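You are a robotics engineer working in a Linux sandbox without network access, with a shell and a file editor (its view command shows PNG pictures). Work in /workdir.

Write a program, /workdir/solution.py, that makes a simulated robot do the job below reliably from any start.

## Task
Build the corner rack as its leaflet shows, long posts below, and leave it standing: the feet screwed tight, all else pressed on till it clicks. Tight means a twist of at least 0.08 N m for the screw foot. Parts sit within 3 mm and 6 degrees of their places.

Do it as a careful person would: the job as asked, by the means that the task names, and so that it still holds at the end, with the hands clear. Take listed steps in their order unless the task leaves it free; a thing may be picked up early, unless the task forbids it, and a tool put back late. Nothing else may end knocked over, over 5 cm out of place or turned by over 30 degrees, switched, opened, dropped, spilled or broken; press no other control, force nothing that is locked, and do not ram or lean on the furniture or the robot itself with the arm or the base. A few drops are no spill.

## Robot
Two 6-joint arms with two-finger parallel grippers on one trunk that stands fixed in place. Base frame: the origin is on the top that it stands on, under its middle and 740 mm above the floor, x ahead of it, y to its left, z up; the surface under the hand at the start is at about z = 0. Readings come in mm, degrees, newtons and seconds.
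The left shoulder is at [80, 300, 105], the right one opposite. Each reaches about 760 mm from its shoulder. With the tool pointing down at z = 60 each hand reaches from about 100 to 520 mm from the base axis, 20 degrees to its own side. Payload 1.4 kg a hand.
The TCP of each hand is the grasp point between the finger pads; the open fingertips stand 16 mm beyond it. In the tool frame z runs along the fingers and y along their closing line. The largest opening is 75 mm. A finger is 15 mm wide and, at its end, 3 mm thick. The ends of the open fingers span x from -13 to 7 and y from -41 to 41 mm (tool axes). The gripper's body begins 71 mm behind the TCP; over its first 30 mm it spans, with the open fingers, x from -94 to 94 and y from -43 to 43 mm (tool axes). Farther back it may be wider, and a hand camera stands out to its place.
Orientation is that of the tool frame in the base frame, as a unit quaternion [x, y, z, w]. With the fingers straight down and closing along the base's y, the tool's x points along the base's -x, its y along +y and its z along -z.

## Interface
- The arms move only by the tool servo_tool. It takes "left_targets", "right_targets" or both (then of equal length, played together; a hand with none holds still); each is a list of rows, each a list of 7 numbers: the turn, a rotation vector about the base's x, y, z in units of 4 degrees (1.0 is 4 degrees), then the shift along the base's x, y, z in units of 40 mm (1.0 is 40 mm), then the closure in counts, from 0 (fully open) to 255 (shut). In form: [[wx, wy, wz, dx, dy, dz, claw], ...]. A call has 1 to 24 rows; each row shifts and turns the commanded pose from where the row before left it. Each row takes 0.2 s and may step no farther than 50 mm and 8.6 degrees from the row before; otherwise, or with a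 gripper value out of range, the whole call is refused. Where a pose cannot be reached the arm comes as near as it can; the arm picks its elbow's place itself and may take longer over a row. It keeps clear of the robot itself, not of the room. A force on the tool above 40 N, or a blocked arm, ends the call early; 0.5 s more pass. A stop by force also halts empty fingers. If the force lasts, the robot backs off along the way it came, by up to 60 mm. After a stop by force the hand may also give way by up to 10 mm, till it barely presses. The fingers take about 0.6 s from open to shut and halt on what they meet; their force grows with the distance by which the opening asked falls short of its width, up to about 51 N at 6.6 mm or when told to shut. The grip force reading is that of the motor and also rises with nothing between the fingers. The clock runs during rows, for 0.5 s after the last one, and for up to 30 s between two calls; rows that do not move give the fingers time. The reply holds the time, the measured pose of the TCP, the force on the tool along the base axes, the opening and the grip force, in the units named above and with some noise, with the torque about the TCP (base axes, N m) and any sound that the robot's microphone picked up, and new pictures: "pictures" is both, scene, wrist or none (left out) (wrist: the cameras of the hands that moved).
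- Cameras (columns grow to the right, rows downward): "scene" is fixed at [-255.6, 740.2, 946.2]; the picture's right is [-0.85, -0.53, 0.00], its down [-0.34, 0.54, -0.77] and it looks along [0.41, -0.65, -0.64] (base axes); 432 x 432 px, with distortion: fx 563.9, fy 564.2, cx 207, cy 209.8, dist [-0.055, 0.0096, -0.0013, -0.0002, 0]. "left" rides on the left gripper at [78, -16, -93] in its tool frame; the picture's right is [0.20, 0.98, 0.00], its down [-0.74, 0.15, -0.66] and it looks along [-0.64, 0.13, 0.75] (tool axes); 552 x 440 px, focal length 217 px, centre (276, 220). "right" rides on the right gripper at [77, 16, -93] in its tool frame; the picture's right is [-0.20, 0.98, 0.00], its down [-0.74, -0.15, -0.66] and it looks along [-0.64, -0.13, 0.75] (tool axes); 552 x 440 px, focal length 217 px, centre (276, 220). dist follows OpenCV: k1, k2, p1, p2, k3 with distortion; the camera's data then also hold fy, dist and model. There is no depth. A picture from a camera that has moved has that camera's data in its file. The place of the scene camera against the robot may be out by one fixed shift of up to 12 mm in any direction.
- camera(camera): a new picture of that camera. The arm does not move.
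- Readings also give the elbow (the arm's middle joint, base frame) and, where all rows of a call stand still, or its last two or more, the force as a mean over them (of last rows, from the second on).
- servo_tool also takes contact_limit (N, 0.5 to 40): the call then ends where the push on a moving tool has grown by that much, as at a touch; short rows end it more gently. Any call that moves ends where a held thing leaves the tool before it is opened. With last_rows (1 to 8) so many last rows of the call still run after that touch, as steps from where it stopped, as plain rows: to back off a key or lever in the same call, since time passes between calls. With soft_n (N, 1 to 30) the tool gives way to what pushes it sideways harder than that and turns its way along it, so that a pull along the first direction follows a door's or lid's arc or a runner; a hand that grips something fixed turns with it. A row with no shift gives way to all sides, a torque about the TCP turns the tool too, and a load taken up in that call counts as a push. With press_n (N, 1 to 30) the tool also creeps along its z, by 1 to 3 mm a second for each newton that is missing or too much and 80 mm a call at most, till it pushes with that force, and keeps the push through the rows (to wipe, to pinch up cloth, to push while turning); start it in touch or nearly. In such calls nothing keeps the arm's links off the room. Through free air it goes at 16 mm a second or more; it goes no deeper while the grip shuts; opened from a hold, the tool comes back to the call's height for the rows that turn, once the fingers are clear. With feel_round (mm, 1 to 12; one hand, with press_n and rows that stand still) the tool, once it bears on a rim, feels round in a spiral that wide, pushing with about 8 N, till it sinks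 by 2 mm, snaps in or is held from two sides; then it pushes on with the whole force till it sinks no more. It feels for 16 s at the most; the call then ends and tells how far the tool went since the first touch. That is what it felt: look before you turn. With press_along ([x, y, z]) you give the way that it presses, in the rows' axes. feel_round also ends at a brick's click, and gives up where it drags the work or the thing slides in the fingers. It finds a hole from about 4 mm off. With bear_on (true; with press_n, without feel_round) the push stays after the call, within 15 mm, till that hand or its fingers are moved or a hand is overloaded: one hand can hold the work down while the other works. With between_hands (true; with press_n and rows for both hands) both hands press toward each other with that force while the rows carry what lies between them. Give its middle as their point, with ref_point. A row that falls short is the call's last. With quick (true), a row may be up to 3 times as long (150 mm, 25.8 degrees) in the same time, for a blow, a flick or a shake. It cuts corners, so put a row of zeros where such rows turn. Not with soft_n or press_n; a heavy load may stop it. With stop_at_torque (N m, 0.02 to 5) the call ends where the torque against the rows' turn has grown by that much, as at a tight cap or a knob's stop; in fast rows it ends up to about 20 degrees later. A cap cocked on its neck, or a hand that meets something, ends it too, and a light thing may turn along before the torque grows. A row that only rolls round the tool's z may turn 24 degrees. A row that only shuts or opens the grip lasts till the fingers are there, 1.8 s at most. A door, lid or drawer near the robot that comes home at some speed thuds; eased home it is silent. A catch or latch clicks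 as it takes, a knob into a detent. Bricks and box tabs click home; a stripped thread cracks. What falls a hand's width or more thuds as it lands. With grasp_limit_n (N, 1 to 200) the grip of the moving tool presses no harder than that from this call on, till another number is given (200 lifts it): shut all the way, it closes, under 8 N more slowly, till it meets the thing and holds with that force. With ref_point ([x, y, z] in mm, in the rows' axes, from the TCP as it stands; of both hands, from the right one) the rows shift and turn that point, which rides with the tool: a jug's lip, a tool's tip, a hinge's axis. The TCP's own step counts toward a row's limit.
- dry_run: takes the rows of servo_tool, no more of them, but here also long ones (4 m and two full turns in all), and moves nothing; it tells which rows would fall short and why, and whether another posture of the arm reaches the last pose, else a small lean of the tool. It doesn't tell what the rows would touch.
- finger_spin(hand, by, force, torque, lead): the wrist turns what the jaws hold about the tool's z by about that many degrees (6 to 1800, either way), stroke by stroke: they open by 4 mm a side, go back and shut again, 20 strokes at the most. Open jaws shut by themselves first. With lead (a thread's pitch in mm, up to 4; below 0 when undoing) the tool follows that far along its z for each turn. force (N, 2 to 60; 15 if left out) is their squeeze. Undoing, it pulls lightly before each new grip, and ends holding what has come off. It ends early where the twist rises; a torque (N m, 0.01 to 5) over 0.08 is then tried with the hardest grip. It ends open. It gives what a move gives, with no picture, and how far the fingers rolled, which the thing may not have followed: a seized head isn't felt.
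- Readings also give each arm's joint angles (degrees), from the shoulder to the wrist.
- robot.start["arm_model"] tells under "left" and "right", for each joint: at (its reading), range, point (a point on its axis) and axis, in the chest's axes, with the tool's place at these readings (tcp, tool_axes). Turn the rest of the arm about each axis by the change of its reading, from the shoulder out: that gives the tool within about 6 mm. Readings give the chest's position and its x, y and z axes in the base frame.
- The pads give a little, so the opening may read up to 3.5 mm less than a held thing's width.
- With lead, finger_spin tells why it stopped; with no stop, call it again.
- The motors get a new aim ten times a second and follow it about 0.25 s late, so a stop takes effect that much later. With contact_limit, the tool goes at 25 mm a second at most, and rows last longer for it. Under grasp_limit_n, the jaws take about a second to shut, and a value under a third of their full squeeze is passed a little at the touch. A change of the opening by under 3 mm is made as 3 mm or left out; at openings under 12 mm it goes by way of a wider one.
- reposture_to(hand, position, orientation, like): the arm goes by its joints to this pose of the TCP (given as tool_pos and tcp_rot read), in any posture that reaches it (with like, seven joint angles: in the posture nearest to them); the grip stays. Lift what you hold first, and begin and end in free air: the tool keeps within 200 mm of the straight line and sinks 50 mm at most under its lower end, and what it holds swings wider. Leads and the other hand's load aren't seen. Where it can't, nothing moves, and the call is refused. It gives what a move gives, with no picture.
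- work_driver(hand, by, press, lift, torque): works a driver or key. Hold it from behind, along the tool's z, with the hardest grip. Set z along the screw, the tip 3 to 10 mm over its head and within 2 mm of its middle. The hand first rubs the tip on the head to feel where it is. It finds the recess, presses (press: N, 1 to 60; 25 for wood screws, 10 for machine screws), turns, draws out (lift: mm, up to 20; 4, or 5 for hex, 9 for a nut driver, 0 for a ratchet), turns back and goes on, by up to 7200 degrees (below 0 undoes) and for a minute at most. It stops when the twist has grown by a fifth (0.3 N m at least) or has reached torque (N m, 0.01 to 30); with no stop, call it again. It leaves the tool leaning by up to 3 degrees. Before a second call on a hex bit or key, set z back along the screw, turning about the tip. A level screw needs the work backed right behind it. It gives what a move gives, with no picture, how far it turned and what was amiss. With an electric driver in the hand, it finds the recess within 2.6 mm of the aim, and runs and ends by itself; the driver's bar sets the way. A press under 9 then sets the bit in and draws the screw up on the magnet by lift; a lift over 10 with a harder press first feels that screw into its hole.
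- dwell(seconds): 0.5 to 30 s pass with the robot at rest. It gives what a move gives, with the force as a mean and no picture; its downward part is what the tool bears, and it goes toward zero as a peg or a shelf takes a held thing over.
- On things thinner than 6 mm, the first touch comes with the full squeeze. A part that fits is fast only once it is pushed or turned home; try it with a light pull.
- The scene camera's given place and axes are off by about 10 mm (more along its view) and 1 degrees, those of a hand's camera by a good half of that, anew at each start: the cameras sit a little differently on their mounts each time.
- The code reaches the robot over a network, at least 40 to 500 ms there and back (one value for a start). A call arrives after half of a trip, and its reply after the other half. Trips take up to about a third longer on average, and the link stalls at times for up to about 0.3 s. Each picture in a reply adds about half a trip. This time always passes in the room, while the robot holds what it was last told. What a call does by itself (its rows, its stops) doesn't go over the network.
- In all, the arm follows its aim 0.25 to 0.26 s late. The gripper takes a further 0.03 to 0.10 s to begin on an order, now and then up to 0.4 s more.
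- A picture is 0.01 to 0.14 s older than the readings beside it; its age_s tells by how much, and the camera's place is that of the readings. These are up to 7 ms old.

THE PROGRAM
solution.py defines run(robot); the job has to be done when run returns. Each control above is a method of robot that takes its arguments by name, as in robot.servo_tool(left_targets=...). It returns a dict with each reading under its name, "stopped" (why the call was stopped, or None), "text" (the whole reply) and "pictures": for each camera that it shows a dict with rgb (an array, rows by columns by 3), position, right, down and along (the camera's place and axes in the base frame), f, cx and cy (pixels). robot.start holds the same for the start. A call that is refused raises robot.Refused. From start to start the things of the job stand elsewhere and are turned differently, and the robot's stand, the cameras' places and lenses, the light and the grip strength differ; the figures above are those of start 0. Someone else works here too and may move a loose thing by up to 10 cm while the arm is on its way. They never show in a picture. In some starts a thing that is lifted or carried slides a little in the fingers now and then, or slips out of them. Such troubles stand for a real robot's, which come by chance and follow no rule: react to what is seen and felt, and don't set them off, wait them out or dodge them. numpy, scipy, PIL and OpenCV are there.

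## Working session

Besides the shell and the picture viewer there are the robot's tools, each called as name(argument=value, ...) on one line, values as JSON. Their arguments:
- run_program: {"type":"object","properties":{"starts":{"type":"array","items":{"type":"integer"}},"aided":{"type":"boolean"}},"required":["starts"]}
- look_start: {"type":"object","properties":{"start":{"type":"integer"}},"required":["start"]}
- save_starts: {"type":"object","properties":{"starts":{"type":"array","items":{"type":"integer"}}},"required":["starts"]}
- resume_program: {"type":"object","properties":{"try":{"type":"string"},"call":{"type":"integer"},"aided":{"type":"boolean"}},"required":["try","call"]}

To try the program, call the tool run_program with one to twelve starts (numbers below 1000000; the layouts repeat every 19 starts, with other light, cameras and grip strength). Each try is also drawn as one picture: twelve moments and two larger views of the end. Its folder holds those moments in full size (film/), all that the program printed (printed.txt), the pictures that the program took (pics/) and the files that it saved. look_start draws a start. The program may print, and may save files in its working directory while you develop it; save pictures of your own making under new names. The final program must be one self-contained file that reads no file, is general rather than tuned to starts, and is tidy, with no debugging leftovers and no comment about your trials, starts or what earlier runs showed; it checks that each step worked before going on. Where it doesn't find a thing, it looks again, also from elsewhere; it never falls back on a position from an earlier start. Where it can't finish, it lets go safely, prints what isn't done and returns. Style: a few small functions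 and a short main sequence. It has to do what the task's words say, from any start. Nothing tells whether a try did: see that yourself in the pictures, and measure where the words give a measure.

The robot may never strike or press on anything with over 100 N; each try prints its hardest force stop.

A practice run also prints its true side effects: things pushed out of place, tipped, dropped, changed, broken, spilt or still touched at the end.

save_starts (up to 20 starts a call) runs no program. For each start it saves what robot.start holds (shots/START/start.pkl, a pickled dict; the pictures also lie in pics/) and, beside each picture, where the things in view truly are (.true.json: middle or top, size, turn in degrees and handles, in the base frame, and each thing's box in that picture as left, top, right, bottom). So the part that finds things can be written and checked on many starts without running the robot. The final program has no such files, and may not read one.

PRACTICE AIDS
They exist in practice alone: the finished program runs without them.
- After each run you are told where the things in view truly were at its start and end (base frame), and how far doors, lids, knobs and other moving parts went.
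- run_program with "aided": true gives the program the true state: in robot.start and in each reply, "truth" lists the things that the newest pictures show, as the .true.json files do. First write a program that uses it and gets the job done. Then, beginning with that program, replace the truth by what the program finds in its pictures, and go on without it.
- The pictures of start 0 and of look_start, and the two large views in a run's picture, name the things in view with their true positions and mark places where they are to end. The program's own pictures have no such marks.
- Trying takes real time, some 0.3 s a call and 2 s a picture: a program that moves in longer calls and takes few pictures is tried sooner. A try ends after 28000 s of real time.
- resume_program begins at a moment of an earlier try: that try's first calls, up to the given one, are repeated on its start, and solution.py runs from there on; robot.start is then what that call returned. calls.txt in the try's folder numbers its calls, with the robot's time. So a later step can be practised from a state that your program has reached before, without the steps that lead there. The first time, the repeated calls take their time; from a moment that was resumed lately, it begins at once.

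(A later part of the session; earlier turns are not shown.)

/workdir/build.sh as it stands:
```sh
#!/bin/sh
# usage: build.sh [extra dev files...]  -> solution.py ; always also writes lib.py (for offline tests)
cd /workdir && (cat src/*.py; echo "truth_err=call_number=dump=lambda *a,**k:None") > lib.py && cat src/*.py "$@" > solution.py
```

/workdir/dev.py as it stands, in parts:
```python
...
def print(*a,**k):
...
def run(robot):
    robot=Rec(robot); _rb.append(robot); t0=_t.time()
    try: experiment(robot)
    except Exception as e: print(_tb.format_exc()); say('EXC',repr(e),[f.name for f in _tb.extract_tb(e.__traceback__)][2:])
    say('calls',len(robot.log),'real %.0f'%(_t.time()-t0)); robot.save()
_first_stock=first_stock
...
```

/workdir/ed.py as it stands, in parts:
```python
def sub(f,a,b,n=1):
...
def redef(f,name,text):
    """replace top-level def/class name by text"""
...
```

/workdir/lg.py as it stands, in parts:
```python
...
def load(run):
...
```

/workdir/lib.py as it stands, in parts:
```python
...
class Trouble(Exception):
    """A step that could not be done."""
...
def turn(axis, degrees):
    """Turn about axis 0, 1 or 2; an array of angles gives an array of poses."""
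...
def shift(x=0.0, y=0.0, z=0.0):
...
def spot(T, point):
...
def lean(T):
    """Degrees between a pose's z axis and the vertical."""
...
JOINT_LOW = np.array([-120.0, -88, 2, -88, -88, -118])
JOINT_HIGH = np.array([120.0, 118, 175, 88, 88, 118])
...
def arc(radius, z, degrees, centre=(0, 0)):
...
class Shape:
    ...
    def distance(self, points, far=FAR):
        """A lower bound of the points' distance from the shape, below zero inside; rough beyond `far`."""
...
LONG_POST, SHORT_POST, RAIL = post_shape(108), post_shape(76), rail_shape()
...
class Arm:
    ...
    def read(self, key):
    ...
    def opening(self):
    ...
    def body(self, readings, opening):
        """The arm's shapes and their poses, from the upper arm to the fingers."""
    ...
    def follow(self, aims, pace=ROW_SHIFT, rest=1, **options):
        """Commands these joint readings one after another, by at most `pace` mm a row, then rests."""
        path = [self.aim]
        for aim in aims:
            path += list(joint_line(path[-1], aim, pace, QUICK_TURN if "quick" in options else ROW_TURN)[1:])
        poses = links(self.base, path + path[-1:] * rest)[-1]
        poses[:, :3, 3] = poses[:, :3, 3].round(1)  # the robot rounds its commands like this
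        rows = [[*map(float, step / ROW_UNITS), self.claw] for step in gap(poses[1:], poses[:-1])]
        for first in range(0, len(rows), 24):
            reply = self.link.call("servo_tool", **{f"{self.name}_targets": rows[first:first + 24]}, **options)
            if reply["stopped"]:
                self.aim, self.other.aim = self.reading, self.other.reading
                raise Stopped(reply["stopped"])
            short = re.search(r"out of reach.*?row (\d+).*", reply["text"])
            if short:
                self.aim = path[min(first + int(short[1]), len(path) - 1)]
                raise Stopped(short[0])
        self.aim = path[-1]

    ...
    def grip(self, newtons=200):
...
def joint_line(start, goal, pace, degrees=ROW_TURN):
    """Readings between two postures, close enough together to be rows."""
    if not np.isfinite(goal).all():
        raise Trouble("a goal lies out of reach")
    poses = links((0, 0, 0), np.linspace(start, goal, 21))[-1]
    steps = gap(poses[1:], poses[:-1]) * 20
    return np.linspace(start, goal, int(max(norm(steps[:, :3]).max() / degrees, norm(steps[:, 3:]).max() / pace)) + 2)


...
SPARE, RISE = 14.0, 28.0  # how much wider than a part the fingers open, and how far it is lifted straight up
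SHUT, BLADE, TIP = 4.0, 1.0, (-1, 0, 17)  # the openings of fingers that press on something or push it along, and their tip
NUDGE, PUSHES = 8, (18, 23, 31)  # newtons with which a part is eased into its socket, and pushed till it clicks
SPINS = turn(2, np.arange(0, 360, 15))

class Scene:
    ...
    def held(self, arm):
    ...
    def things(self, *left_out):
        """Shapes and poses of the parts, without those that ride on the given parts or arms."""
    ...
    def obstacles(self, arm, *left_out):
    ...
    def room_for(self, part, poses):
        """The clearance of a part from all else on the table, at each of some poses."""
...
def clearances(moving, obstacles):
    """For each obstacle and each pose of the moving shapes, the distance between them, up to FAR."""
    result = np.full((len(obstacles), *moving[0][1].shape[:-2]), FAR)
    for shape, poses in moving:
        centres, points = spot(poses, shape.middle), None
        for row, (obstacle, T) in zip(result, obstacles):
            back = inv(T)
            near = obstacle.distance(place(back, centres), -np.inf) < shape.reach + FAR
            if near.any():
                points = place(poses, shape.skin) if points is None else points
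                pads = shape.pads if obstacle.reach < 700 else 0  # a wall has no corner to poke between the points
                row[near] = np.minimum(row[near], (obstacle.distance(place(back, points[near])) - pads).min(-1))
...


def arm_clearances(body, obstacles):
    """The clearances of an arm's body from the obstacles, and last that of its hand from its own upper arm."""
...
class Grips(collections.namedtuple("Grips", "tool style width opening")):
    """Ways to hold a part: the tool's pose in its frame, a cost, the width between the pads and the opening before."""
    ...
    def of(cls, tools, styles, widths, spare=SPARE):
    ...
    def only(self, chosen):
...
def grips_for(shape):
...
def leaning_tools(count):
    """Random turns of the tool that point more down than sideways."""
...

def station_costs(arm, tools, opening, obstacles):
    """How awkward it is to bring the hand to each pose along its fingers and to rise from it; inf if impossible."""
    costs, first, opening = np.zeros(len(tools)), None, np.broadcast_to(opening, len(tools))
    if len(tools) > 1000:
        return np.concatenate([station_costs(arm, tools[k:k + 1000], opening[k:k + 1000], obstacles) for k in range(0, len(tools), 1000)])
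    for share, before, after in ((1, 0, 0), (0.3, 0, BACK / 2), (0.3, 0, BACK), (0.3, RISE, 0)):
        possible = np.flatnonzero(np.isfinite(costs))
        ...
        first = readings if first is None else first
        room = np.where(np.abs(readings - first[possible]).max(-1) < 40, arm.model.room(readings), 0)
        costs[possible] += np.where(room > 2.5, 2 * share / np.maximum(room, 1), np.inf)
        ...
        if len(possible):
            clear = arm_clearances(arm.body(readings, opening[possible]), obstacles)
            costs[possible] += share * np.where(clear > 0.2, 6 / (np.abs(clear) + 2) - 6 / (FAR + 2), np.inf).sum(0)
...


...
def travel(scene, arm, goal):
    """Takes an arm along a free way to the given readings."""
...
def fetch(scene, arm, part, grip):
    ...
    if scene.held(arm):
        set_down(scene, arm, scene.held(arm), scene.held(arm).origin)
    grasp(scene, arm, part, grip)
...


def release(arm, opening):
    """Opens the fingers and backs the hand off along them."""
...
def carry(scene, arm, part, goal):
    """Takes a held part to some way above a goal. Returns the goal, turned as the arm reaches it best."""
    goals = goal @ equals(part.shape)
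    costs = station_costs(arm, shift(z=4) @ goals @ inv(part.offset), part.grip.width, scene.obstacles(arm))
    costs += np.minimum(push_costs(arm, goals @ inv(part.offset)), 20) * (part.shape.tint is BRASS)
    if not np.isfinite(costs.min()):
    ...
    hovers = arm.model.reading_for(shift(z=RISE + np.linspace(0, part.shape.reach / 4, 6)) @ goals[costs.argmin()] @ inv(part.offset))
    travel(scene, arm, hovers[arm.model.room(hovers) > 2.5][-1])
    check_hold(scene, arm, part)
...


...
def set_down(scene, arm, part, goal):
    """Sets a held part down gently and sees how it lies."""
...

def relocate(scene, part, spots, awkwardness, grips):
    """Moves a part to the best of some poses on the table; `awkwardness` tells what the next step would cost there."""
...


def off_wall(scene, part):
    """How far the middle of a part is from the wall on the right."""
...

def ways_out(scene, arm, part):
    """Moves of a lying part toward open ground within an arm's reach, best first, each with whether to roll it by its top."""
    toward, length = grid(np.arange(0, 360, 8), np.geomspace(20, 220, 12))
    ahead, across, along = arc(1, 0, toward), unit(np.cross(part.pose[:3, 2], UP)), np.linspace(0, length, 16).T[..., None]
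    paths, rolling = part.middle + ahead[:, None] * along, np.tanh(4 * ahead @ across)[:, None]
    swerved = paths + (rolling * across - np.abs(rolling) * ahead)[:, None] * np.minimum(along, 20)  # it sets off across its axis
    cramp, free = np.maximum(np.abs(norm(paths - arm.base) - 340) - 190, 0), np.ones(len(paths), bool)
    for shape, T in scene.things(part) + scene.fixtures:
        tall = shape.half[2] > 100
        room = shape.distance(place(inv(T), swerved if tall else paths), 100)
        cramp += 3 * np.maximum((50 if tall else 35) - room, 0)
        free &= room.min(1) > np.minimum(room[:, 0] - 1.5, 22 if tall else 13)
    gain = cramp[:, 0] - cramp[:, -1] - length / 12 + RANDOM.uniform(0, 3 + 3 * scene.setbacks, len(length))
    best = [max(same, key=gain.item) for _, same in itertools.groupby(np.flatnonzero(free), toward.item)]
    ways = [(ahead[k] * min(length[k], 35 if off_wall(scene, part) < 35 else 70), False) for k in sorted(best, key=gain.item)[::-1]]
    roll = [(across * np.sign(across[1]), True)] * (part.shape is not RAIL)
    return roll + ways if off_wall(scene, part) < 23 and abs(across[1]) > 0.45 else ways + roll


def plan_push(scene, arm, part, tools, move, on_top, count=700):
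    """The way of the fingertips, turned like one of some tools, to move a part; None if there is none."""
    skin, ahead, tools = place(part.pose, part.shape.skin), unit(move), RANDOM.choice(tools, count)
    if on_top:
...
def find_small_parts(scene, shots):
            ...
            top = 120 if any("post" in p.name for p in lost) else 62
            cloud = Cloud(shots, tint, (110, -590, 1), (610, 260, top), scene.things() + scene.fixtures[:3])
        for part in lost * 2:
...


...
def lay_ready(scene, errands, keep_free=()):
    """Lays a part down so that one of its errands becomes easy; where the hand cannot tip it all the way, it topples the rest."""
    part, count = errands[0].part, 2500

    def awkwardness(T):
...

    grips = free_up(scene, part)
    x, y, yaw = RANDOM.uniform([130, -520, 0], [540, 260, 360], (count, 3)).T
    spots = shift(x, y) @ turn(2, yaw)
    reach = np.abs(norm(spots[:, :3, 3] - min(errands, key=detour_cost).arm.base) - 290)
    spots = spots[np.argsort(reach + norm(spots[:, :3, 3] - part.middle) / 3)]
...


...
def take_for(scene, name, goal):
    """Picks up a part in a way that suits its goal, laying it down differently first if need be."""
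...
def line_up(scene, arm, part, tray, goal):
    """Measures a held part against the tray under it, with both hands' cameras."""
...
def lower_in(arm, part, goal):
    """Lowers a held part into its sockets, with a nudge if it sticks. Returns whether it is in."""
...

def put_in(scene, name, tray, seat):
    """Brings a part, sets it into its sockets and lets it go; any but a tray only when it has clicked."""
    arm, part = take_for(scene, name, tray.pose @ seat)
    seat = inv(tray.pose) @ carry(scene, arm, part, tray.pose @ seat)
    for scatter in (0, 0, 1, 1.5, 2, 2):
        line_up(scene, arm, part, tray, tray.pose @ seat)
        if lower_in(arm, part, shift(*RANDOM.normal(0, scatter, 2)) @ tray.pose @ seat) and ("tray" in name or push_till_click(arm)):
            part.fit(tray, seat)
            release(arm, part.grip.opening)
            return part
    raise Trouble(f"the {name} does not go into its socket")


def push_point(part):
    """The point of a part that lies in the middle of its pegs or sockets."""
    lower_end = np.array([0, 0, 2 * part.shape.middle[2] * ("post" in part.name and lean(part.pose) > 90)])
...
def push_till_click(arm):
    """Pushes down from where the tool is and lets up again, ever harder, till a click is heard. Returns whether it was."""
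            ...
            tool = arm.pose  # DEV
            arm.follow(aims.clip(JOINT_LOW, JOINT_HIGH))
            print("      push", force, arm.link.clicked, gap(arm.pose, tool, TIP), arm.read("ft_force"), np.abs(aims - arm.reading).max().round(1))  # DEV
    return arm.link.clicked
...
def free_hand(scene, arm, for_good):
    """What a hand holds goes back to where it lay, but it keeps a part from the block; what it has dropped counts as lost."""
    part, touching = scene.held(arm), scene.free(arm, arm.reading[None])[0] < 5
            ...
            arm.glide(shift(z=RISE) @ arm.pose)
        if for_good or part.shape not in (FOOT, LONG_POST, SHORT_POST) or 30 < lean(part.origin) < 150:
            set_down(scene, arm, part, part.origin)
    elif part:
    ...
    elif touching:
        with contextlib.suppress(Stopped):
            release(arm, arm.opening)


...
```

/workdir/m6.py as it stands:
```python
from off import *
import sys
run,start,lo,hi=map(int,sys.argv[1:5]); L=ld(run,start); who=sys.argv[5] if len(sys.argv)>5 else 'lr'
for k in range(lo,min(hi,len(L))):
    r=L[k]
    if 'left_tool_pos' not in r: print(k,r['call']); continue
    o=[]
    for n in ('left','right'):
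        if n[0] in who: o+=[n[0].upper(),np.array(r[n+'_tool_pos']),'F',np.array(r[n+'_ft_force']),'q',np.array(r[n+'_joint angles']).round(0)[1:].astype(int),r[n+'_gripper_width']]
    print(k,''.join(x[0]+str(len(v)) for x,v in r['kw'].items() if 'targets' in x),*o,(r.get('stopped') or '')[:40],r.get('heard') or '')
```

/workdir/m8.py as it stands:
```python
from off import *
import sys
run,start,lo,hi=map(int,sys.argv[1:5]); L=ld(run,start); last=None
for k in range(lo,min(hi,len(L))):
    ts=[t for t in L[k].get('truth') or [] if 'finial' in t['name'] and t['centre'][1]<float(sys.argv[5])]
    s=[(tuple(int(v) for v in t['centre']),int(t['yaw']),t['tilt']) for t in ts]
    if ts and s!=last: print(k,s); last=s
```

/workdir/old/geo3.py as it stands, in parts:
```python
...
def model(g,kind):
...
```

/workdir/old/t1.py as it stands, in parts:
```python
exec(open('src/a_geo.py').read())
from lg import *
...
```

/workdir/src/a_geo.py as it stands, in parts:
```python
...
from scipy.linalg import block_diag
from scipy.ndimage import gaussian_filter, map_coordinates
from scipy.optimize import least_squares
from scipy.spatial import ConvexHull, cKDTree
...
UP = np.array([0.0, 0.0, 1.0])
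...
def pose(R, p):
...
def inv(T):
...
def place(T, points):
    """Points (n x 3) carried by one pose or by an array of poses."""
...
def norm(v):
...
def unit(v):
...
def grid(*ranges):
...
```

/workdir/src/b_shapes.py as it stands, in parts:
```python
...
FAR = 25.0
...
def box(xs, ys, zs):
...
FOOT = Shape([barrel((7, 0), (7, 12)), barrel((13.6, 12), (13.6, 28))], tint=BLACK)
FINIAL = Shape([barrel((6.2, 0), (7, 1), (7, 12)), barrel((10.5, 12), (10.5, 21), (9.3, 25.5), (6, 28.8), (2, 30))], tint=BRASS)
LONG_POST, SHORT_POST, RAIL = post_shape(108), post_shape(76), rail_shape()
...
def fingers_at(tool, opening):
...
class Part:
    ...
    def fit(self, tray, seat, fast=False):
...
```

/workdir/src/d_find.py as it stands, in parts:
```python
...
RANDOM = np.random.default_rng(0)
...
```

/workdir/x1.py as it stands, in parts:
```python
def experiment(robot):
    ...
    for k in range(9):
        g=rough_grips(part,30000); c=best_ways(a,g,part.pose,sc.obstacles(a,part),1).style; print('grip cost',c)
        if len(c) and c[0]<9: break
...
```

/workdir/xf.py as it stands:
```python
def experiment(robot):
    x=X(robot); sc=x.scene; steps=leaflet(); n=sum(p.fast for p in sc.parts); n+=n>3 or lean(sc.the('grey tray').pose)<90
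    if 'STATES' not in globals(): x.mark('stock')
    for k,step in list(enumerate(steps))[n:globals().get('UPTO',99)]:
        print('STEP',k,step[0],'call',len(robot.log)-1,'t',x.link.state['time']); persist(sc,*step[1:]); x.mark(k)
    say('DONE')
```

```bash
cd /workdir && grep -v "seek\|pushed" runs/040_start74/log.txt | sed 's/ w 0.0.*\] / /' | cut -c1-170; grep -v "seek\|pushed\|measure" runs/041_start71/log.txt | sed 's/after.*\] / /' | cut -c1-170; python3 m8.py 41 71 0 2000 -490 | cut -c1-50 | paste - - - -
```

```text
grip cost []
   push out finial [ 342.1 -534.6   10.4] -102 False [-34.2   7.3   0. ] [21.6 -8.5 -1. ] [ 0.3 -0.6 -0.8] 11
   measure finial q0.79 h52 [-0.1  0.1  0.1  1.7 -3.9  0.1] err -0,-1,-0
18 after [ 313.1 -511.    48.2] 474,-153,239/-111/0 545,-493,11/-96/90 305,-529,11/169/90
   stock guard rail q0.46 h201 [-1.3 -1.3  0.1 -1.1 -1.4 -0.4]
grip cost []
   push out finial [ 304.6 -529.5   10.4] -100 False [-34.2   7.3   0. ] [ 19.2 -10.2  -1.7] [ 0.  -0.6 -0.8] 11
   measure finial q0.75 h47 [-0.1  0.   2.  -0.  -0.7  0. ] err -0,-1,-1
62 after [ 281.3 -497.7   47.2] 474,-153,239/-111/0 545,-493,11/-96/90 266,-523,11/177/90
grip cost [7.6]
grip cost []
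   push out finial [ 283.2 -536.9   10.4] -12 True [ 0.2  1.  -0. ] [ 4.6 -6.6 14.7] [ 0.4 -0.5 -0.8] 6
      rolled [ 1.3  1.4  0.4 -3.9  4.7 -6. ] [0.8, 0.3, 3.4]
10  392,-228,239/-155/0 287,-529,10/79/90 485,-139,239/64/0
grip cost []
   push out finial [ 287.8 -530.3   10.4] -10 True [ 0.2  1.  -0. ] [ 0.6 -8.9 14.2] [ 0.2 -0.7 -0.7] 7
      rolled [ 1.   1.5  0.2 -5.2  0.8 -4.7] [-0.4, -1.6, 3.5]
49  392,-228,239/-155/0 289,-518,11/78/90 485,-139,239/64/0
grip cost []
   push out finial [ 287.8 -518.3   10.4] -10 False [30.9  0.   0. ] [-26.5  -4.    0.3] [ 0.4 -0.5 -0.8] 10
91  392,-228,239/-155/0 307,-513,11/86/90 485,-139,239/64/0
grip cost []
   push out finial [ 306.9 -512.6   10.4] -4 False [20.  0.  0.] [-27.9  -0.6  -0.3] [ 0.3 -0.2 -0.9] 8
131  392,-228,239/-155/0 324,-513,10/92/90 485,-139,239/64/0
grip cost []
   push out finial [ 322.5 -512.9   10.4] 2 False [-24.8   1.7   0. ] [27.9 -4.9 -1.4] [ 0.2 -0.2 -1. ] 9
170  392,-228,239/-155/0 294,-512,10/89/90 485,-139,239/64/0
grip cost []
   push out finial [ 293.7 -512.6   10.4] -3 False [24.9  0.   0. ] [-29.2  -4.4  -2.8] [ 0.2 -0.3 -0.9] 9
209  392,-228,239/-155/0 319,-513,10/88/90 485,-139,239/64/0
grip cost []
   push out finial [ 320.5 -513.8   10.4] -2 False [-24.8   1.7   0. ] [ 25.7 -10.3  -1.1] [ 0.3 -0.3 -0.9] 9
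249  392,-228,239/-155/0 280,-515,10/113/90 485,-139,239/64/0
grip cost []
   push out finial [ 280.4 -515.9   10.4] 24 False [-34.9  -2.4   0. ] [25.8 -4.1 -1.9] [ 0.1 -0.4 -0.9] 11
290  392,-228,239/-155/0 245,-515,11/93/90 485,-139,239/64/0
grip cost []
   push out finial [ 244.4 -515.5   10.4] 3 False [-20.    1.4   0. ] [28.1 -7.4 -5.3] [-0.  -0.4 -0.9] 8
328  392,-228,239/-155/0 218,-512,10/96/90 485,-139,239/64/0
   stock guard rail q0.47 h242 [ 0.1 -1.7  0.8  0.1 -1.1  0. ]
0 [((285, -539, 11), 172, 90)]	9 [((287, -529, 10), 80, 90)]	10 [((287, -529, 10), 79, 90)]	48 [((290, -513, 10), 78, 90)]
49 [((289, -518, 11), 78, 90)]	83 [((289, -518, 10), 77, 90)]	84 [((291, -518, 10), 75, 90)]	85 [((292, -517, 10), 72, 90)]
86 [((294, -515, 10), 71, 90)]	87 [((295, -516, 10), 72, 90)]	88 [((300, -515, 10), 75, 90)]	89 [((304, -513, 11), 77, 92)]
90 [((308, -513, 11), 85, 93)]	91 [((307, -513, 11), 86, 90)]	125 [((309, -513, 11), 84, 98)]	126 [((313, -513, 12), 87, 108)]
127 [((315, -513, 12), 87, 108)]	128 [((321, -513, 12), 89, 108)]	129 [((324, -513, 12), 89, 108)]	130 [((328, -513, 12), 89, 108)]
131 [((324, -513, 10), 92, 90)]	163 [((322, -513, 10), 93, 90)]	164 [((317, -513, 10), 88, 90)]	165 [((313, -513, 10), 89, 90)]
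166 [((306, -513, 10), 91, 90)]	167 [((302, -513, 10), 88, 90)]	168 [((299, -513, 10), 87, 90)]	169 [((295, -512, 10), 86, 90)]
170 [((294, -512, 10), 89, 90)]	203 [((296, -512, 10), 87, 90)]	204 [((299, -513, 10), 88, 90)]	205 [((302, -513, 10), 89, 90)]
206 [((314, -513, 10), 89, 90)]	207 [((317, -513, 10), 87, 90)]	208 [((319, -513, 10), 88, 90)]	242 [((315, -513, 10), 88, 90)]
243 [((312, -513, 10), 88, 90)]	244 [((301, -513, 10), 98, 90)]	245 [((299, -513, 10), 99, 90)]	246 [((297, -513, 10), 100, 90)]
247 [((293, -513, 10), 100, 90)]	248 [((283, -514, 10), 110, 90)]	249 [((280, -515, 10), 113, 90)]	280 [((279, -515, 10), 112, 90)]
281 [((275, -514, 10), 110, 90)]	282 [((270, -514, 10), 108, 90)]	283 [((267, -513, 10), 106, 90)]	284 [((263, -513, 10), 103, 90)]
285 [((261, -513, 10), 102, 90)]	286 [((255, -513, 10), 99, 90)]	287 [((253, -513, 10), 98, 90)]	288 [((249, -512, 10), 97, 90)]
289 [((247, -512, 10), 95, 91)]	290 [((245, -515, 11), 93, 90)]	321 [((245, -513, 10), 93, 90)]	322 [((243, -513, 10), 92, 90)]
323 [((239, -511, 10), 89, 90)]	324 [((236, -511, 10), 89, 90)]	325 [((231, -511, 10), 88, 90)]	326 [((227, -511, 10), 87, 90)]
327 [((221, -511, 10), 88, 90)]	328 [((218, -512, 10), 96, 90)]		
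```

```bash
cd /workdir && grep -n "def look_up" -A6 src/d_find.py; sed -n 1,20p src/a_geo.py; grep -n "VOXEL" src/*.py | head -3; grep -n "def on_mask" -A8 src/*.py; cat > e4.py <<'E'
from ed import *
redef('h_sk','ways_out','''
def ways_out(scene, arm, part):
    """Moves of a lying part toward open ground within an arm's reach, best first, each with whether to roll it by its top."""
    spots = part.middle + np.stack(grid(*[np.arange(-320, 321, 4)] * 2, [0]), 1)
    cramp = np.maximum(np.abs(norm(spots - arm.base) - 340) - 190, 0) ** 2 + np.maximum(140 - spots[:, 0], 0) ** 2
    for shape, T in scene.things(part) + scene.fixtures:
        room = shape.distance(place(inv(T), spots), 100)
        cramp += np.maximum((50 if shape.half[2] > 100 else 35) - room, 0) ** 2 + 5000 * np.maximum(7 - room, 0)
    toll = 1 + cramp.reshape(161, 161) / 100
    left = np.where(toll > 1, 1e6, 0)  # the tolls on the cheapest way from each spot to open ground
    for _ in range(120):
        left = np.minimum(left, minimum_filter(left, 3) + toll)
    toward, length = grid(np.arange(0, 360, 8), [20, 35, 70][:2 if off_wall(scene, part) < 40 else 3])
    ahead, across, along = arc(1, 0, toward), unit(np.cross(part.pose[:3, 2], UP)), np.linspace(0, length, 16).T[..., None]
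    rolling = np.tanh(4 * ahead @ across)[:, None]  # it sets off across its axis
    paths = ahead[:, None] * along + (rolling * across - np.abs(rolling) * ahead)[:, None] * np.minimum(along, 15)
    cells = tuple(np.rint(paths[..., :2] / 4 + 80).astype(int).T)
    costs = left[cells][-1] + (toll[cells].mean(0) * length / 8 + 2) * RANDOM.uniform(1, 1.2 + scene.setbacks / 3, len(length))
    ways = [(ahead[k] * length[k], False) for k in costs.argsort()]
    roll = [(across * np.sign(across[1]), True)] * (part.shape is not RAIL)
    return roll + ways if off_wall(scene, part) < 19 and abs(across[1]) > 0.45 else ways + roll
''')
sub('a','import gaussian_filter','import gaussian_filter, minimum_filter') if 'import gaussian_filter\n' in open('src/a_geo.py').read() else None
sub('h_st','(110, -590, 1)','(80, -590, 1)')
E
python3 e4.py; grep -n ndimage src/a_geo.py
```

```text
20:def look_up(volume, low, points):
21-    """A voxel volume's values at points; zero outside it."""
22-    cells = np.rint((points - low) / VOXEL).astype(int)
23-    inside = ((cells >= 0) & (cells < volume.shape)).all(-1)
24-    return volume[tuple(np.moveaxis(cells * inside[..., None], -1, 0))] * inside
25-
26-
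"""Builds the corner rack: feet, long posts, pink tray, short posts, white tray, finials, guard rail.

Lengths are in mm and poses are 4 x 4 matrices in the base frame. The arms are first calibrated on the
trays' hole patterns; every part is then measured in the hand cameras before it is gripped or set in.
"""
import collections
import contextlib
import functools
import itertools
import re

import cv2
import numpy as np
from scipy.linalg import block_diag
from scipy.ndimage import gaussian_filter, map_coordinates
from scipy.optimize import least_squares
from scipy.spatial import ConvexHull, cKDTree
from scipy.spatial.transform import Rotation

UP = np.array([0.0, 0.0, 1.0])
src/d_find.py:6:VOXEL = 3.0
src/d_find.py:22:    cells = np.rint((points - low) / VOXEL).astype(int)
src/d_find.py:45:    tones = top_view(shots, np.arange(low[0], 660, VOXEL), np.arange(low[1], 100, VOXEL), BLOCK_TOP)[:, :, None]
src/d_find.py:73:def on_mask(shot, mask, points):
src/d_find.py-74-    return look_up(mask.T, 0, shot.project(points) * VOXEL) > 0
src/d_find.py-75-
src/d_find.py-76-
src/d_find.py-77-class Cloud:
src/d_find.py-78-    """The voxels of a region that have a colour in the pictures that show them, known things left out."""
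src/d_find.py-79-
src/d_find.py-80-    def __init__(self, shots, tint, low, high, known):
src/d_find.py-81-        axes = [np.arange(a, b, VOXEL) for a, b in zip(low, high)]
15:from scipy.ndimage import gaussian_filter, map_coordinates
```

```bash
cd /workdir && sed -n 98,140p src/a_geo.py; sed -n 1,62p src/e_calib.py; python3 - <<'E'
import pickle
s=pickle.load(open('/workdir/shots/0/start.pkl','rb'))
print([j['range'] for j in s['arm_model']['left']['joints']] if isinstance(s['arm_model']['left'],dict) and 'joints' in s['arm_model']['left'] else s['arm_model']['left'])
E
python3 m6.py 38 74 1375 1392 r | cut -c1-120
```

```text
# ---------------------------------------------------------------- arm kinematics
# Joints: swing, shoulder, elbow, wrist pitch, wrist side, roll.

UPPER_ARM, FOREARM, ELBOW_KINK, WRIST = 264.0, 252.2, 13.77, 74.0
SHOULDER, TCP_FROM_WRIST = (20.0, 0.0, 105.0), np.array([44.0, 0.0, 166.3])
JOINT_LOW = np.array([-120.0, -88, 2, -88, -88, -118])
JOINT_HIGH = np.array([120.0, 118, 175, 88, 88, 118])


def links(base, q):
    """Poses of the shoulder, elbow, pitch joint, side joint and tool."""
    q = np.moveaxis(np.asarray(q, float), -1, 0)
    shoulder = shift(*base) @ turn(2, q[0]) @ shift(*SHOULDER) @ turn(1, q[1])
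    elbow = shoulder @ shift(z=UPPER_ARM) @ turn(1, q[2] - ELBOW_KINK)
    pitch = elbow @ shift(z=FOREARM) @ turn(1, q[3] + ELBOW_KINK)
    side = pitch @ shift(z=WRIST) @ turn(0, q[4])
    return shoulder, elbow, pitch, side, side @ turn(2, q[5]) @ shift(*TCP_FROM_WRIST)


def joints_for(base, T):
    """Joint angles for tool poses; NaN where the arm is too short."""
    wrist = spot(T, -TCP_FROM_WRIST) - base
    swing = heading(wrist)
    R = (turn(2, -swing) @ T)[..., :3, :3]
    pitch = np.arctan2(R[..., 0, 2], R[..., 2, 2]) % (2 * np.pi)
    side, roll = np.arcsin(np.clip(-R[..., 1, 2], -1, 1)), np.arctan2(R[..., 1, 0], R[..., 1, 1])
    out = norm(wrist[..., :2]) - SHOULDER[0] - WRIST * np.sin(pitch)
    up = wrist[..., 2] - SHOULDER[2] - WRIST * np.cos(pitch)
    cosine = (out ** 2 + up ** 2 - UPPER_ARM ** 2 - FOREARM ** 2) / (2 * UPPER_ARM * FOREARM)
    bend = np.arccos(np.where(np.abs(cosine) <= 1, cosine, np.nan))
    upper = np.arctan2(out, up) - np.arctan2(FOREARM * np.sin(bend), UPPER_ARM + FOREARM * np.cos(bend))
    elbow = bend + np.radians(ELBOW_KINK)
    return np.degrees(np.stack([np.radians(swing), upper, elbow, pitch - upper - elbow, side, roll], -1))


def joint_room(q):
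    """Degrees left to the nearest joint limit."""
    return np.nan_to_num(np.minimum(q - JOINT_LOW, JOINT_HIGH - q).min(-1), nan=-99.0)


def tool_at(point, toward, tilt=0.0, roll=0.0, side=0.0):
    """Tool pose: straight down, then tilted so that the fingers point along the heading `toward`."""
    return shift(*point) @ turn(2, toward) @ turn(1, 180 - np.asarray(tilt)) @ turn(0, side) @ turn(2, roll)


# ---------------------------------------------------------------- calibration

SAG = np.array([0.0, 0.04, 0.0, 0.4, 0.9, 0.0])  # degrees by which each joint gives way to a N m
BASE_PITCH = -0.9
# Likely size of the joint offsets, of the camera's turn and shift on its mount, and of the base's turn and shift.
CALIBRATION_DOUBT = np.r_[0.4, 0.3, 0.5, 2.5, 1.5, 2.0, [0.5] * 3, [6.0] * 3, 0.2, 0.3, 0.05, [0.7] * 3]


def sag(q):
    """Degrees by which the joints yield to the arm's own weight."""
    *frames, tool = links((0, 0, 0), q)
    at = [T[..., :3, 3] for T in frames]
    weights = [((at[0] + at[1]) / 2, 13), ((at[1] + at[2]) / 2, 10), (at[3], 5), (spot(tool, (-44, 0, -120)), 10)]
    torques = np.zeros(np.shape(q))
    for j, (T, axis) in enumerate(zip(frames, (1, 1, 1, 0))):
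        moment = sum(newtons * (centre - at[j]) / 1000 for centre, newtons in weights[j:])
        torques[..., j + 1] = (np.cross(moment, -UP) * T[..., :3, axis]).sum(-1)
    return torques * SAG


class Calibration:
    """Tells where a hand and its camera truly are from the joint readings, which hold at the home pose."""

    def __init__(self, base, home, given_mount, errors=np.zeros(18)):
        self.base, self.home, self.given_mount, self.errors = base, home, given_mount, errors
        self.offsets, self.mount = errors[:6], nudge(given_mount, errors[6:12])
        self.frame = nudge(np.eye(4), errors[12:] + [0, BASE_PITCH, 0, 0, 0, 0], base)
        drift = links(base, home)[-1][:3, 3] - self.true_pose(home)[:3, 3]
        self.frame = shift(*(drift + errors[15:])) @ self.frame

    def with_errors(self, errors):
        return Calibration(self.base, self.home, self.given_mount, errors)

    def true_links(self, reading):
        return [self.frame @ T for T in links(self.base, reading + self.offsets + sag(reading))]

    def true_pose(self, reading):
        return self.true_links(reading)[-1]

    def reading_for(self, T):
        q = joints_for(self.base, inv(self.frame) @ T) - self.offsets
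        return q - sag(q)

    def room(self, reading):
        """Degrees left to the nearest joint limit, by the readings and in truth."""
        return np.minimum(joint_room(reading), joint_room(reading + self.offsets) + 1)


def table_tone(shots):
    """The table's colour as one camera shows it."""
    table = np.stack(grid(np.arange(100, 540, 10), np.arange(-420, 250, 10), [0]), 1)
    return np.median(np.vstack([sample(s.tones, s.project(table[s.sees(table)])) for s in shots]), axis=0)


def fingertip_pixels(shots):
    """The ends of the open fingers: the top corners of what stays dark while the hand moves."""
    steady = np.percentile([s.tones[..., 0] for s in shots], 75, axis=0) - shots[0].arm.table_tone[0]
    dark = cv2.resize(steady.astype("f4"), None, fx=4, fy=4) < -0.7
    _, labels, stats, _ = cv2.connectedComponentsWithStats(dark.astype("u1"))
    rows, columns = np.nonzero(labels == 1 + stats[1:, 4].argmax())
{'at': [0.43, 25.21, 0.0, 75.65, 80.01, 89.7, 0.36], 'range': [[-148.0, 173.0], [-88.0, 118.0], [0.0, 0.0], [2.0, 175.0], [-88.0, 88.0], [2.0, 178.0], [-118.0, 118.0]], 'point': [[60.0, 300.0, -40.9], [80.0, 299.8, 0.0], [80.0, 299.8, 0.0], [192.4, 299.0, 238.9], [444.4, 297.1, 251.6], [482.7, 296.8, 177.1], [442.7, 297.0, 142.4]], 'axis': [[0.0, 0.0, -1.0], [0.0075, 1.0, 0.0], [0.0, 0.0, 0.0], [0.0075, 1.0, 0.0], [0.0075, 1.0, 0.0], [0.9999, -0.0075, -0.0152], [0.0152, 0.0051, 0.9999]], 'slides': [False, False, False, False, False, False, False], 'tcp': [396.7, 296.3, 12.0], 'tool_axes': [[-0.9999, 0.0013, 0.0152], [0.0012, 1.0, -0.0052], [-0.0152, -0.0051, -0.9999]]}
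1375 r2 R [ 545.6 -496.9   22.3] F [-12.2   4.6  -1.6] q [ 61   0  35  69  89 -24] 35.5  
1376 r2 R [ 546.6 -495.6   20.3] F [-10.    4.7  -2.1] q [ 61   0  37  68  89 -24] 35.5  
1377 r2 R [ 545.5 -496.4   22.7] F [-3.6  1.4 -0.7] q [ 61   0  35  69  89 -24] 35.5  
1378 r6 R [ 545.8 -496.4   22.9] F [ 4.5 -2.5  2.2] q [ 61   0  35  69  89 -24] 29.5  
```

```bash
cd /workdir && sed -n 116,133p src/b_shapes.py && cat > e5.py <<'E'
from ed import *
sub('a','import gaussian_filter, map_coordinates','import gaussian_filter, map_coordinates, minimum_filter')
sub('h_sk','for k in costs.argsort()]','for k in costs.argsort() if costs[k] < 2 * left[80, 80] + 30]')
# joints: no NaN, margin to the stretched elbow, aims clipped
sub('a','JOINT_LOW = np.array([-120.0, -88, 2, -88, -88, -118])','JOINT_LOW = np.array([-120.0, -88, 25, -88, -88, -118])')
sub('a','"""Joint angles for tool poses; NaN where the arm is too short."""','"""Joint angles for tool poses; where the arm is too short, the elbow comes out beyond its limit."""')
sub('a','np.arccos(np.where(np.abs(cosine) <= 1, cosine, np.nan))','np.arccos(np.clip(cosine, -1, 1))')
sub('a','np.nan_to_num(np.minimum(q - JOINT_LOW, JOINT_HIGH - q).min(-1), nan=-99.0)','np.minimum(q - JOINT_LOW, JOINT_HIGH - q).min(-1)')
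sub('f','''    if not np.isfinite(goal).all():
        raise Trouble("a goal lies out of reach")
''','')
sub('f','joint_line(path[-1], aim, pace,','joint_line(path[-1], np.clip(aim, JOINT_LOW, JOINT_HIGH), pace,')
sub('k','''            arm.follow(aims.clip(JOINT_LOW, JOINT_HIGH))
''','''            with contextlib.suppress(Stopped):
                arm.follow(aims)
''')
# chunks
sub('g','''    if len(tools) > 1000:
        return np.concatenate([station_costs(arm, tools[k:k + 1000], opening[k:k + 1000], obstacles) for k in range(0, len(tools), 1000)])
''','')
sub('g','''    result = np.full((len(obstacles), *moving[0][1].shape[:-2]), FAR)
''','''    result = np.full((len(obstacles), *moving[0][1].shape[:-2]), FAR)
    if result[0].size > 1000:
        return np.hstack([clearances([(s, T[k:k + 1000]) for s, T in moving], obstacles) for k in range(0, result[0].size, 1000)])
''')
# slack
sub('g','def station_costs(arm, tools, opening, obstacles):','def station_costs(arm, tools, opening, obstacles, slack=0.0):')
sub('g','arm.model.room(readings), 0)','arm.model.room(readings) + slack, 0)')
sub('g','clear = arm_clearances(arm.body(readings, opening[possible]), obstacles)','clear = arm_clearances(arm.body(readings, opening[possible]), obstacles) + slack')
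sub('h_sk','part.grip.width, scene.obstacles(arm))\n    costs += np.min','part.grip.width, scene.obstacles(arm), SLACK)\n    costs += np.min')
sub('h_sk','travel(scene, arm, hovers[arm.model.room(hovers) > 2.5][-1])','travel(scene, arm, hovers[np.flatnonzero(arm.model.room(hovers) > 2.5).max(initial=0)])')
sub('g','SPINS = turn','SLACK = 2.5  # the mm and degrees by which a part in the hand may eat into the margins that were planned for it\nSPINS = turn')
redef('g','rough_grips','''
def rough_grips(part):
    """Ways to lift a small part from any side, good enough to lay it down elsewhere."""
    count = 60000 if part.shape in (FOOT, FINIAL) else 9000
    tools, spare = leaning_tools(count), RANDOM.choice([5.5, 5.5, 9, SPARE], count)
    pieces = [place(part.pose, piece) for piece in part.shape.pieces]
    corners = np.vstack(pieces)
    if part.shape in (FOOT, FINIAL):
        across = tools[:, :3, 1] @ corners.T
        a, b = corners[across.argmin(1)], corners[across.argmax(1)]
    else:
        rods = np.array([piece.reshape(2, -1, 3).mean(1) for piece in pieces])[RANDOM.integers(len(pieces), size=count)]
        along = rods[:, 1] - rods[:, 0]
        tools[:, :3, 1] = unit(np.cross(tools[:, :3, 2], along))
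        tools[:, :3, 0] = np.cross(tools[:, :3, 1], tools[:, :3, 2])
        middle = rods[:, 0] + along * RANDOM.uniform(0.15, 0.85, (count, 1))
        a, b = [middle + tools[:, :3, 1] * grips_for(part.shape).width[0] / 2 * s for s in (-1, 1)]
    skew, width, rake = np.abs(np.einsum("ni,nij->jn", b - a, tools[:, :3, :3]))
    tools[:, :3, 3] = (a + b) / 2
    tools = tools @ shift(1 + RANDOM.uniform(-1, 1, count) * np.maximum(3.5 - skew / 2, 0), 0, rake / 2 - TIP[2])
    lowest = place(tools, box((-8, 6), [0], [TIP[2]]))[..., 2].min(1) - np.abs(tools[:, 2, 1]) * ((width + spare) / 2 + 3)
    bite, slant = np.minimum((lowest - corners[:, 2].min() - 0.5) / -tools[:, 2, 2], 6), np.hypot(skew, rake) / width
    style = 3 / np.maximum(bite, 1) + 2 * slant + 8 / spare + norm((a + b) / 2 - part.middle) / 30 - 1
    grips = Grips.of(inv(part.pose) @ tools @ shift(z=bite), style, width, spare).only((bite > 1.5) & (skew < 10) & (slant < 0.5))
    return grips.only(clearances(fingers_at(grips.tool, grips.opening), [(part.shape, np.eye(4))])[0] > 2)
''')
redef('k','put_in','''
def put_in(scene, name, tray, seat):
    """Brings a part, sets it into its sockets and lets it go; any but a tray only when it has clicked."""
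    arm, part = take_for(scene, name, tray.pose @ seat)
    seat, is_in = inv(tray.pose) @ carry(scene, arm, part, tray.pose @ seat), False
    for scatter in (0, 0, 1, 1.5, 2, 2):
        line_up(scene, arm, part, tray, tray.pose @ seat)
        with contextlib.suppress(Stopped):
            is_in = lower_in(arm, part, shift(*RANDOM.normal(0, scatter, 2)) @ tray.pose @ seat) and ("tray" in name or push_till_click(arm))
        if is_in or scene.link.clicked:
            part.fit(tray, seat)
            release(arm, part.grip.opening)
            return part
    raise Trouble(f"the {name} does not go into its socket")
''')
sub('h_sk','def relocate(','''def table_spots(count):
    """Random places and headings on the table."""
    x, y, yaw = RANDOM.uniform([130, -520, 0], [540, 260, 360], (count, 3)).T
    return shift(x, y) @ turn(2, yaw)


def put_back(scene, arm, part):
    """Sets a held part down where it lay, or else in the same way on any free spot."""
    home = part.origin @ part.grip.tool @ part.offset
    corners = place(home, part.shape.skin)
    spots = table_spots(900) @ shift(*-corners.mean(0)[:2], -corners[:, 2].min()) @ home
    goals = np.vstack([[home], spots[scene.room_for(part, spots) > 20]])
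    costs = station_costs(arm, goals @ inv(part.offset), part.grip.opening, scene.obstacles(arm), SLACK)
    set_down(scene, arm, part, home if np.isfinite(costs[0]) else goals[costs.argmin()])


def relocate(''')
sub('h_sk','set_down(scene, arm, scene.held(arm), scene.held(arm).origin)','put_back(scene, arm, scene.held(arm))')
sub('k','''    x, y, yaw = RANDOM.uniform([130, -520, 0], [540, 260, 360], (count, 3)).T
    spots = shift(x, y) @ turn(2, yaw)
''','')
sub('k','    part, count = errands[0].part, 2500\n','    part, spots = errands[0].part, table_spots(2500)\n')
sub('l','''        if for_good or part.shape not in (FOOT, LONG_POST, SHORT_POST) or 30 < lean(part.origin) < 150:
            set_down(scene, arm, part, part.origin)''','''        if for_good or scene.setbacks > 2 or part.shape not in (FOOT, LONG_POST, SHORT_POST) or 30 < lean(part.origin) < 150:
            put_back(scene, arm, part)''')
sub('l','but it keeps a part from the block','but at first it keeps a part from the block')
sub('dev.py',"'real %.0f'%(_t.time()-t0))","'real %.0f'%(_t.time()-t0),'MB',__import__('resource').getrusage(0).ru_maxrss//1024)")
E
python3 e5.py; grep -n "isfinite\|isnan\|nan" src/*.py | grep -v "costs\|cost" ; cat src/i_feet.py
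```

```text
    return Shape([barrel((6.2, 0), (7, 1), (7, length - 1), (6.2, length))], tint=BRASS)


def rail_shape(radius=3.2, height=44.2, mitre=6.0):
    """The guard rail; its origin lies between the ends of its legs."""
    x, y = RAIL_SOCKETS[0]
    bend, spread = np.hypot(x, y), np.degrees(np.arctan2(y, x))
    bar = arc(bend, height, np.linspace(-1, 1, 7) * (spread - np.degrees(mitre / bend)), (-x, 0))
    line = np.vstack([[[0, -y, 0], [0, -y, height - mitre]], bar, [[0, y, height - mitre], [0, y, 0]]])
    pieces = []
    for a, b in zip(line, line[1:]):
        along = Rotation.align_vectors([b - a], [UP])[0].as_matrix()
        pieces.append(place(pose(along, a), barrel((radius, 0), (radius, norm(b - a)))[::2]))
    return Shape(pieces, tint=BRASS)


# Feet and finials have their origin at the peg's end and posts at one end, with z along the axis.
FOOT = Shape([barrel((7, 0), (7, 12)), barrel((13.6, 12), (13.6, 28))], tint=BLACK)


# ---------------------------------------------------------------- screwing the feet in

FOOT_GRIP, FOOT_PUSH, HOLD_DOWN = 13, 3.0, 10.0  # newtons; the light grip slips on a tight foot before its thread can strip
FREE_TURNS, MOST_TURNS, TIGHT = 2000, 3400, 0.14  # degrees; N m on top of the twist of a running foot
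HOLD_POINTS = np.array([[30, 0, 0], [55, 0, 0], [55, 30, 0], [55, -30, 0], [78, 0, 0], [78, 28, 0], [78, -28, 0], [78, 55, 0], [78, -55, 0]])
TOOL_OVER_TRAY, ROLLS = 23.0, np.arange(-105, 106, 15)


def socket_tool(arm, tray, socket, height, roll):
    """The tool upright over a socket of the tray that lies upside down."""
    point = spot(tray, [*socket, -height])
    return tool_at(point, heading(point - arm.base), 0, roll)


def plan_screwing(scene, arm, tray, T, socket):
    """Cost, rolls of a stroke and the other hand's pose for screwing a foot into the tray if it lay at T."""
    obstacles = scene.things(tray, arm) + scene.riding(tray, T) + scene.fixtures + [TABLE]
    tools = socket_tool(arm, T, socket, TOOL_OVER_TRAY, ROLLS)
    free = np.isfinite(station_costs(arm, tools, 42, obstacles))
    points = HOLD_POINTS[norm(HOLD_POINTS[:, :2] - socket) > 60]
    holds = touches(arm.other, place(T, points), [20, 30, 40, 48])
    costs = station_costs(arm.other, shift(z=6) @ holds, SHUT, obstacles)
    costs += np.abs(arm.other.strain(holds, HOLD_DOWN * UP, TIP)).max(-1) / 10
    holds, costs = holds[np.isfinite(costs)], costs[np.isfinite(costs)]
    best = np.inf, None, None
    if free.any() and len(holds):
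        holder, apart = arm.other.body(arm.other.model.reading_for(holds), SHUT), np.zeros((len(ROLLS), len(holds)))
        for k in np.flatnonzero(free):
            readings = arm.model.reading_for(np.array([tools[k], shift(z=BACK) @ tools[k]]))
            apart[k] = clearances(holder, [pair for q in readings for pair in arm.body(q, 42)]).min(0)
        for first, last in itertools.combinations(range(len(ROLLS)), 2):
            least = apart[first:last + 1].min(0)
            total = np.where(least > 10, costs + 25 / (np.abs(least) + 1) + 30 / (last - first), np.inf)
            if last - first > 3 and total.min() < best[0]:
                best = total.min(), ROLLS[first:last + 1], holds[total.argmin()]
    return best


def hover_over(scene, arm, tray, tool):
    """Brings the nearly shut fingertips over a pose on a tray. Returns that pose as the tray is seen from there."""
    tool = inv(tray.pose) @ tool
    arm.open_to(SHUT)
    travel(scene, arm, arm.model.reading_for(shift(z=RISE) @ tray.pose @ tool))
    measure(scene, tray, [arm.look()], FLAT)
    return tray.pose @ tool


def twist(arm, tools):
    """Turns the gripped foot through these poses, bearing on it. Returns the twist that the wrist feels then."""
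    arm.follow(arm.leaning(tools, -FOOT_PUSH * UP), quick=True)
    return arm.read("ft_torque")[2]


def regrip(scene, arm, tray, socket, rolls, height, look):
    """Opens the fingers, turns them back through the rolls and shuts them lightly."""
    arm.claw = claw_for(42)
    arm.follow([arm.aim, arm.aim, *arm.model.reading_for(socket_tool(arm, tray.pose, socket, height, rolls))], 6, quick=True)
    if look:
        measure(scene, tray, [arm.look()], FLAT)
    arm.claw = 255
    arm.follow([arm.model.reading_for(socket_tool(arm, tray.pose, socket, height, rolls[-1]))], rest=5, grasp_limit_n=FOOT_GRIP)


def screw_tight(scene, arm, foot, rolls):
    """Turns the gripped foot in, stroke by stroke; near the thread's end in short steps, till the twist rises twice running."""
    tray, socket, running, was_tight = foot.carrier, foot.seat[:2, 3], [0.05], False
    height, droop = arm.pose[2, 3] - tray.pose[2, 3], 0.0
    for stroke in itertools.count(1):
        tools = socket_tool(arm, tray.pose, socket, height, rolls)
        k, tight = np.clip((FREE_TURNS - foot.turned) // 15, 0, len(rolls) - 1), False
        if k:
            running.append(twist(arm, tools[1:k + 1]))
        while k + 1 < len(rolls) and not tight:
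            k += 1
            tight = twist(arm, tools[k:k + 1]) > np.median(running) + TIGHT
        foot.turned += 15 * k
        print("      stroke", foot.turned, k, arm.read("ft_torque")[2], round(droop, 1), arm.pose[:3, 3] - tools[0, :3, 3]) if arm.read("ft_torque")[2] > 0.14 else 0  # DEV
        foot.offset = foot.seat @ shift(z=PEG * max(1 - foot.turned / FREE_TURNS, 0))
        if tight and was_tight and k < 5:
            return
        if foot.turned > MOST_TURNS:
            foot.seat, foot.turned = None, 0
            raise Trouble("a foot does not come tight")
        height, was_tight = TOOL_OVER_TRAY + droop, tight
        regrip(scene, arm, tray, socket, rolls[k::-1], height, tight or stroke % 3 == 0)
        droop = np.clip(droop + 0.4 * (TOOL_OVER_TRAY + tray.pose[2, 3] - arm.pose[2, 3]), -4, 8)


def foot_grips(scene):
    """Ways to hold the tray by a foot that is screwed in."""
    tools = tool_at((0, 0, 22), 0, np.array([-12, 0, 10, 20])) @ shift(z=-10)
    tools = [foot.offset @ spin @ tool for foot in scene.named("foot") if foot.fast for spin in SPINS[::2] for tool in tools]
    return Grips.of(tools, 0, grips_for(FOOT).width[0])


def handy_spots(tray, socket):
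    """Poses of the upturned tray with a socket near the right arm and the rest toward the left one, handiest first."""
    x, y, toward = grid(np.arange(220, 421, 25), np.arange(-290, -89, 25), np.arange(45, 136, 15))
    spots = shift(x, y, TRAY_HEIGHT) @ turn(2, toward + heading(SOCKETS.mean(0) - socket)) @ turn(0, 180) @ shift(*-socket)
    return spots[np.argsort(np.hypot(x - 290, y + 210) + np.abs(toward - 90))]


def take_foot(scene, arm, tray, seat):
    """Picks up a foot by its head, from straight above; one that has fallen over is first stood on its peg."""
    upright = grips_for(FOOT).only(lean(grips_for(FOOT).tool) > 179)
    for _ in range(4):
        feet = [foot for foot in scene.loose("foot") if foot.carrier is tray] or scene.loose("foot")
        errand = min((Errand(scene, arm, foot, tray.pose @ seat, upright) for foot in feet), key=lambda e: e.cost)
        if errand.grip is not None:
            fetch(scene, arm, errand.part, errand.grip)
            return errand.part
        lay_ready(scene, [errand], [(TRAY, tray.pose)])
    raise Trouble("no foot can be taken from above")


def start_foot(scene, tray, seat, rolls, hold):
    """Fetches a foot and sets it on a socket of the tray, which the left hand holds down."""
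    holder, arm = scene.arms
    foot = scene.held(arm) or take_foot(scene, arm, tray, seat)
    hold_down(scene, holder, tray, hold)
    hover = socket_tool(arm, tray.pose, seat[:2, 3], foot.offset[2, 3] + RISE - PEG, rolls[0])
    travel(scene, arm, arm.model.reading_for(hover))
    check_hold(scene, arm, foot)
    measure(scene, tray, [arm.look()], FLAT)
    seat = seat @ turn(2, heading((inv(tray.pose @ seat) @ hover @ foot.offset)[:3, 0]))
    touch_down(arm, tray.pose @ seat @ inv(foot.offset), foot.offset[:3, 3])
    foot.fit(tray, seat)
    foot.offset = seat @ shift(z=PEG)
    return foot


def hold_down(scene, arm, tray, tool):
    tool = hover_over(scene, arm, tray, tool)
    arm.settle(shift(z=3) @ tool, 1.5)
    arm.follow([arm.leaning(tool, -HOLD_DOWN * UP, TIP)], 8)


def next_socket(scene, tray):
    """The seat to be done next, with its plan: one whose foot is started, or else the handiest empty one."""
    seats = shift(*SOCKETS.T, PEG) @ turn(0, 180)
    seats = [foot.seat for foot in scene.named("foot") if foot.fitted and not foot.fast] or [s for s in seats if not scene.seated(tray, s)]
    return min(((seat, *plan_screwing(scene, scene.arms[1], tray, tray.pose, seat[:2, 3])) for seat in seats), key=lambda plan: plan[1])


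def screw_foot(scene):
    """Screws a foot into a socket of the upturned grey tray."""
    tray, (holder, arm) = scene.the("grey tray"), scene.arms
    seat, cost, rolls, hold = next_socket(scene, tray)
    foot, socket = scene.seated(tray, seat), seat[:2, 3]
    if cost > 9 and any(part.fast for part in scene.parts):
        relocate(scene, tray, handy_spots(tray, socket), lambda T: plan_screwing(scene, arm, tray, T, socket)[0], foot_grips(scene))
        cost, rolls, hold = plan_screwing(scene, arm, tray, tray.pose, socket)
    if hold is None:
        raise Trouble("the hands cannot get at a socket of the grey tray")
    if foot is None:
        foot = start_foot(scene, tray, seat, rolls, hold)
    else:
        hold_down(scene, holder, tray, hold)
        tool = socket_tool(arm, tray.pose, socket, TOOL_OVER_TRAY + 4, rolls[0])
        grasp(scene, arm, tray, foot.grip._replace(tool=inv(tray.pose) @ tool))
        arm.grip(FOOT_GRIP)
    screw_tight(scene, arm, foot, rolls)
    foot.fit(tray, foot.seat, fast=True)
```

```bash
cd /workdir && python3 - <<'E'
from ed import *
sub('g','if result[0].size > 1000:','if len(moving[0][1]) > 1000:')
sub('g','range(0, result[0].size, 1000)','range(0, len(moving[0][1]), 1000)')
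E
./build.sh dev.py xf.py; grep -n "#.*left hand" runs/038_*/log.txt runs/034_*/log.txt | cut -c1-150; grep -h "force stop" runs/038_*/printed.txt | head -3
```

```text
runs/038_start59/log.txt:44:   # 303 {'stopped': 'stopped in row 3 (left hand): the force on the tool passed its limit a'}
runs/038_start60/log.txt:43:   # 298 {'stopped': 'stopped in row 3 (left hand): the force on the tool passed its limit a'}
runs/038_start63/log.txt:96:   # 513 {'left hand out of reach, approached as far as the arm can': 'row 6 (row 6: joint 6 at its end (1 is at the shoul
runs/038_start69/log.txt:53:   # 367 {'stopped': 'stopped in row 2 (left hand): the force on the tool passed its limit a'}
```

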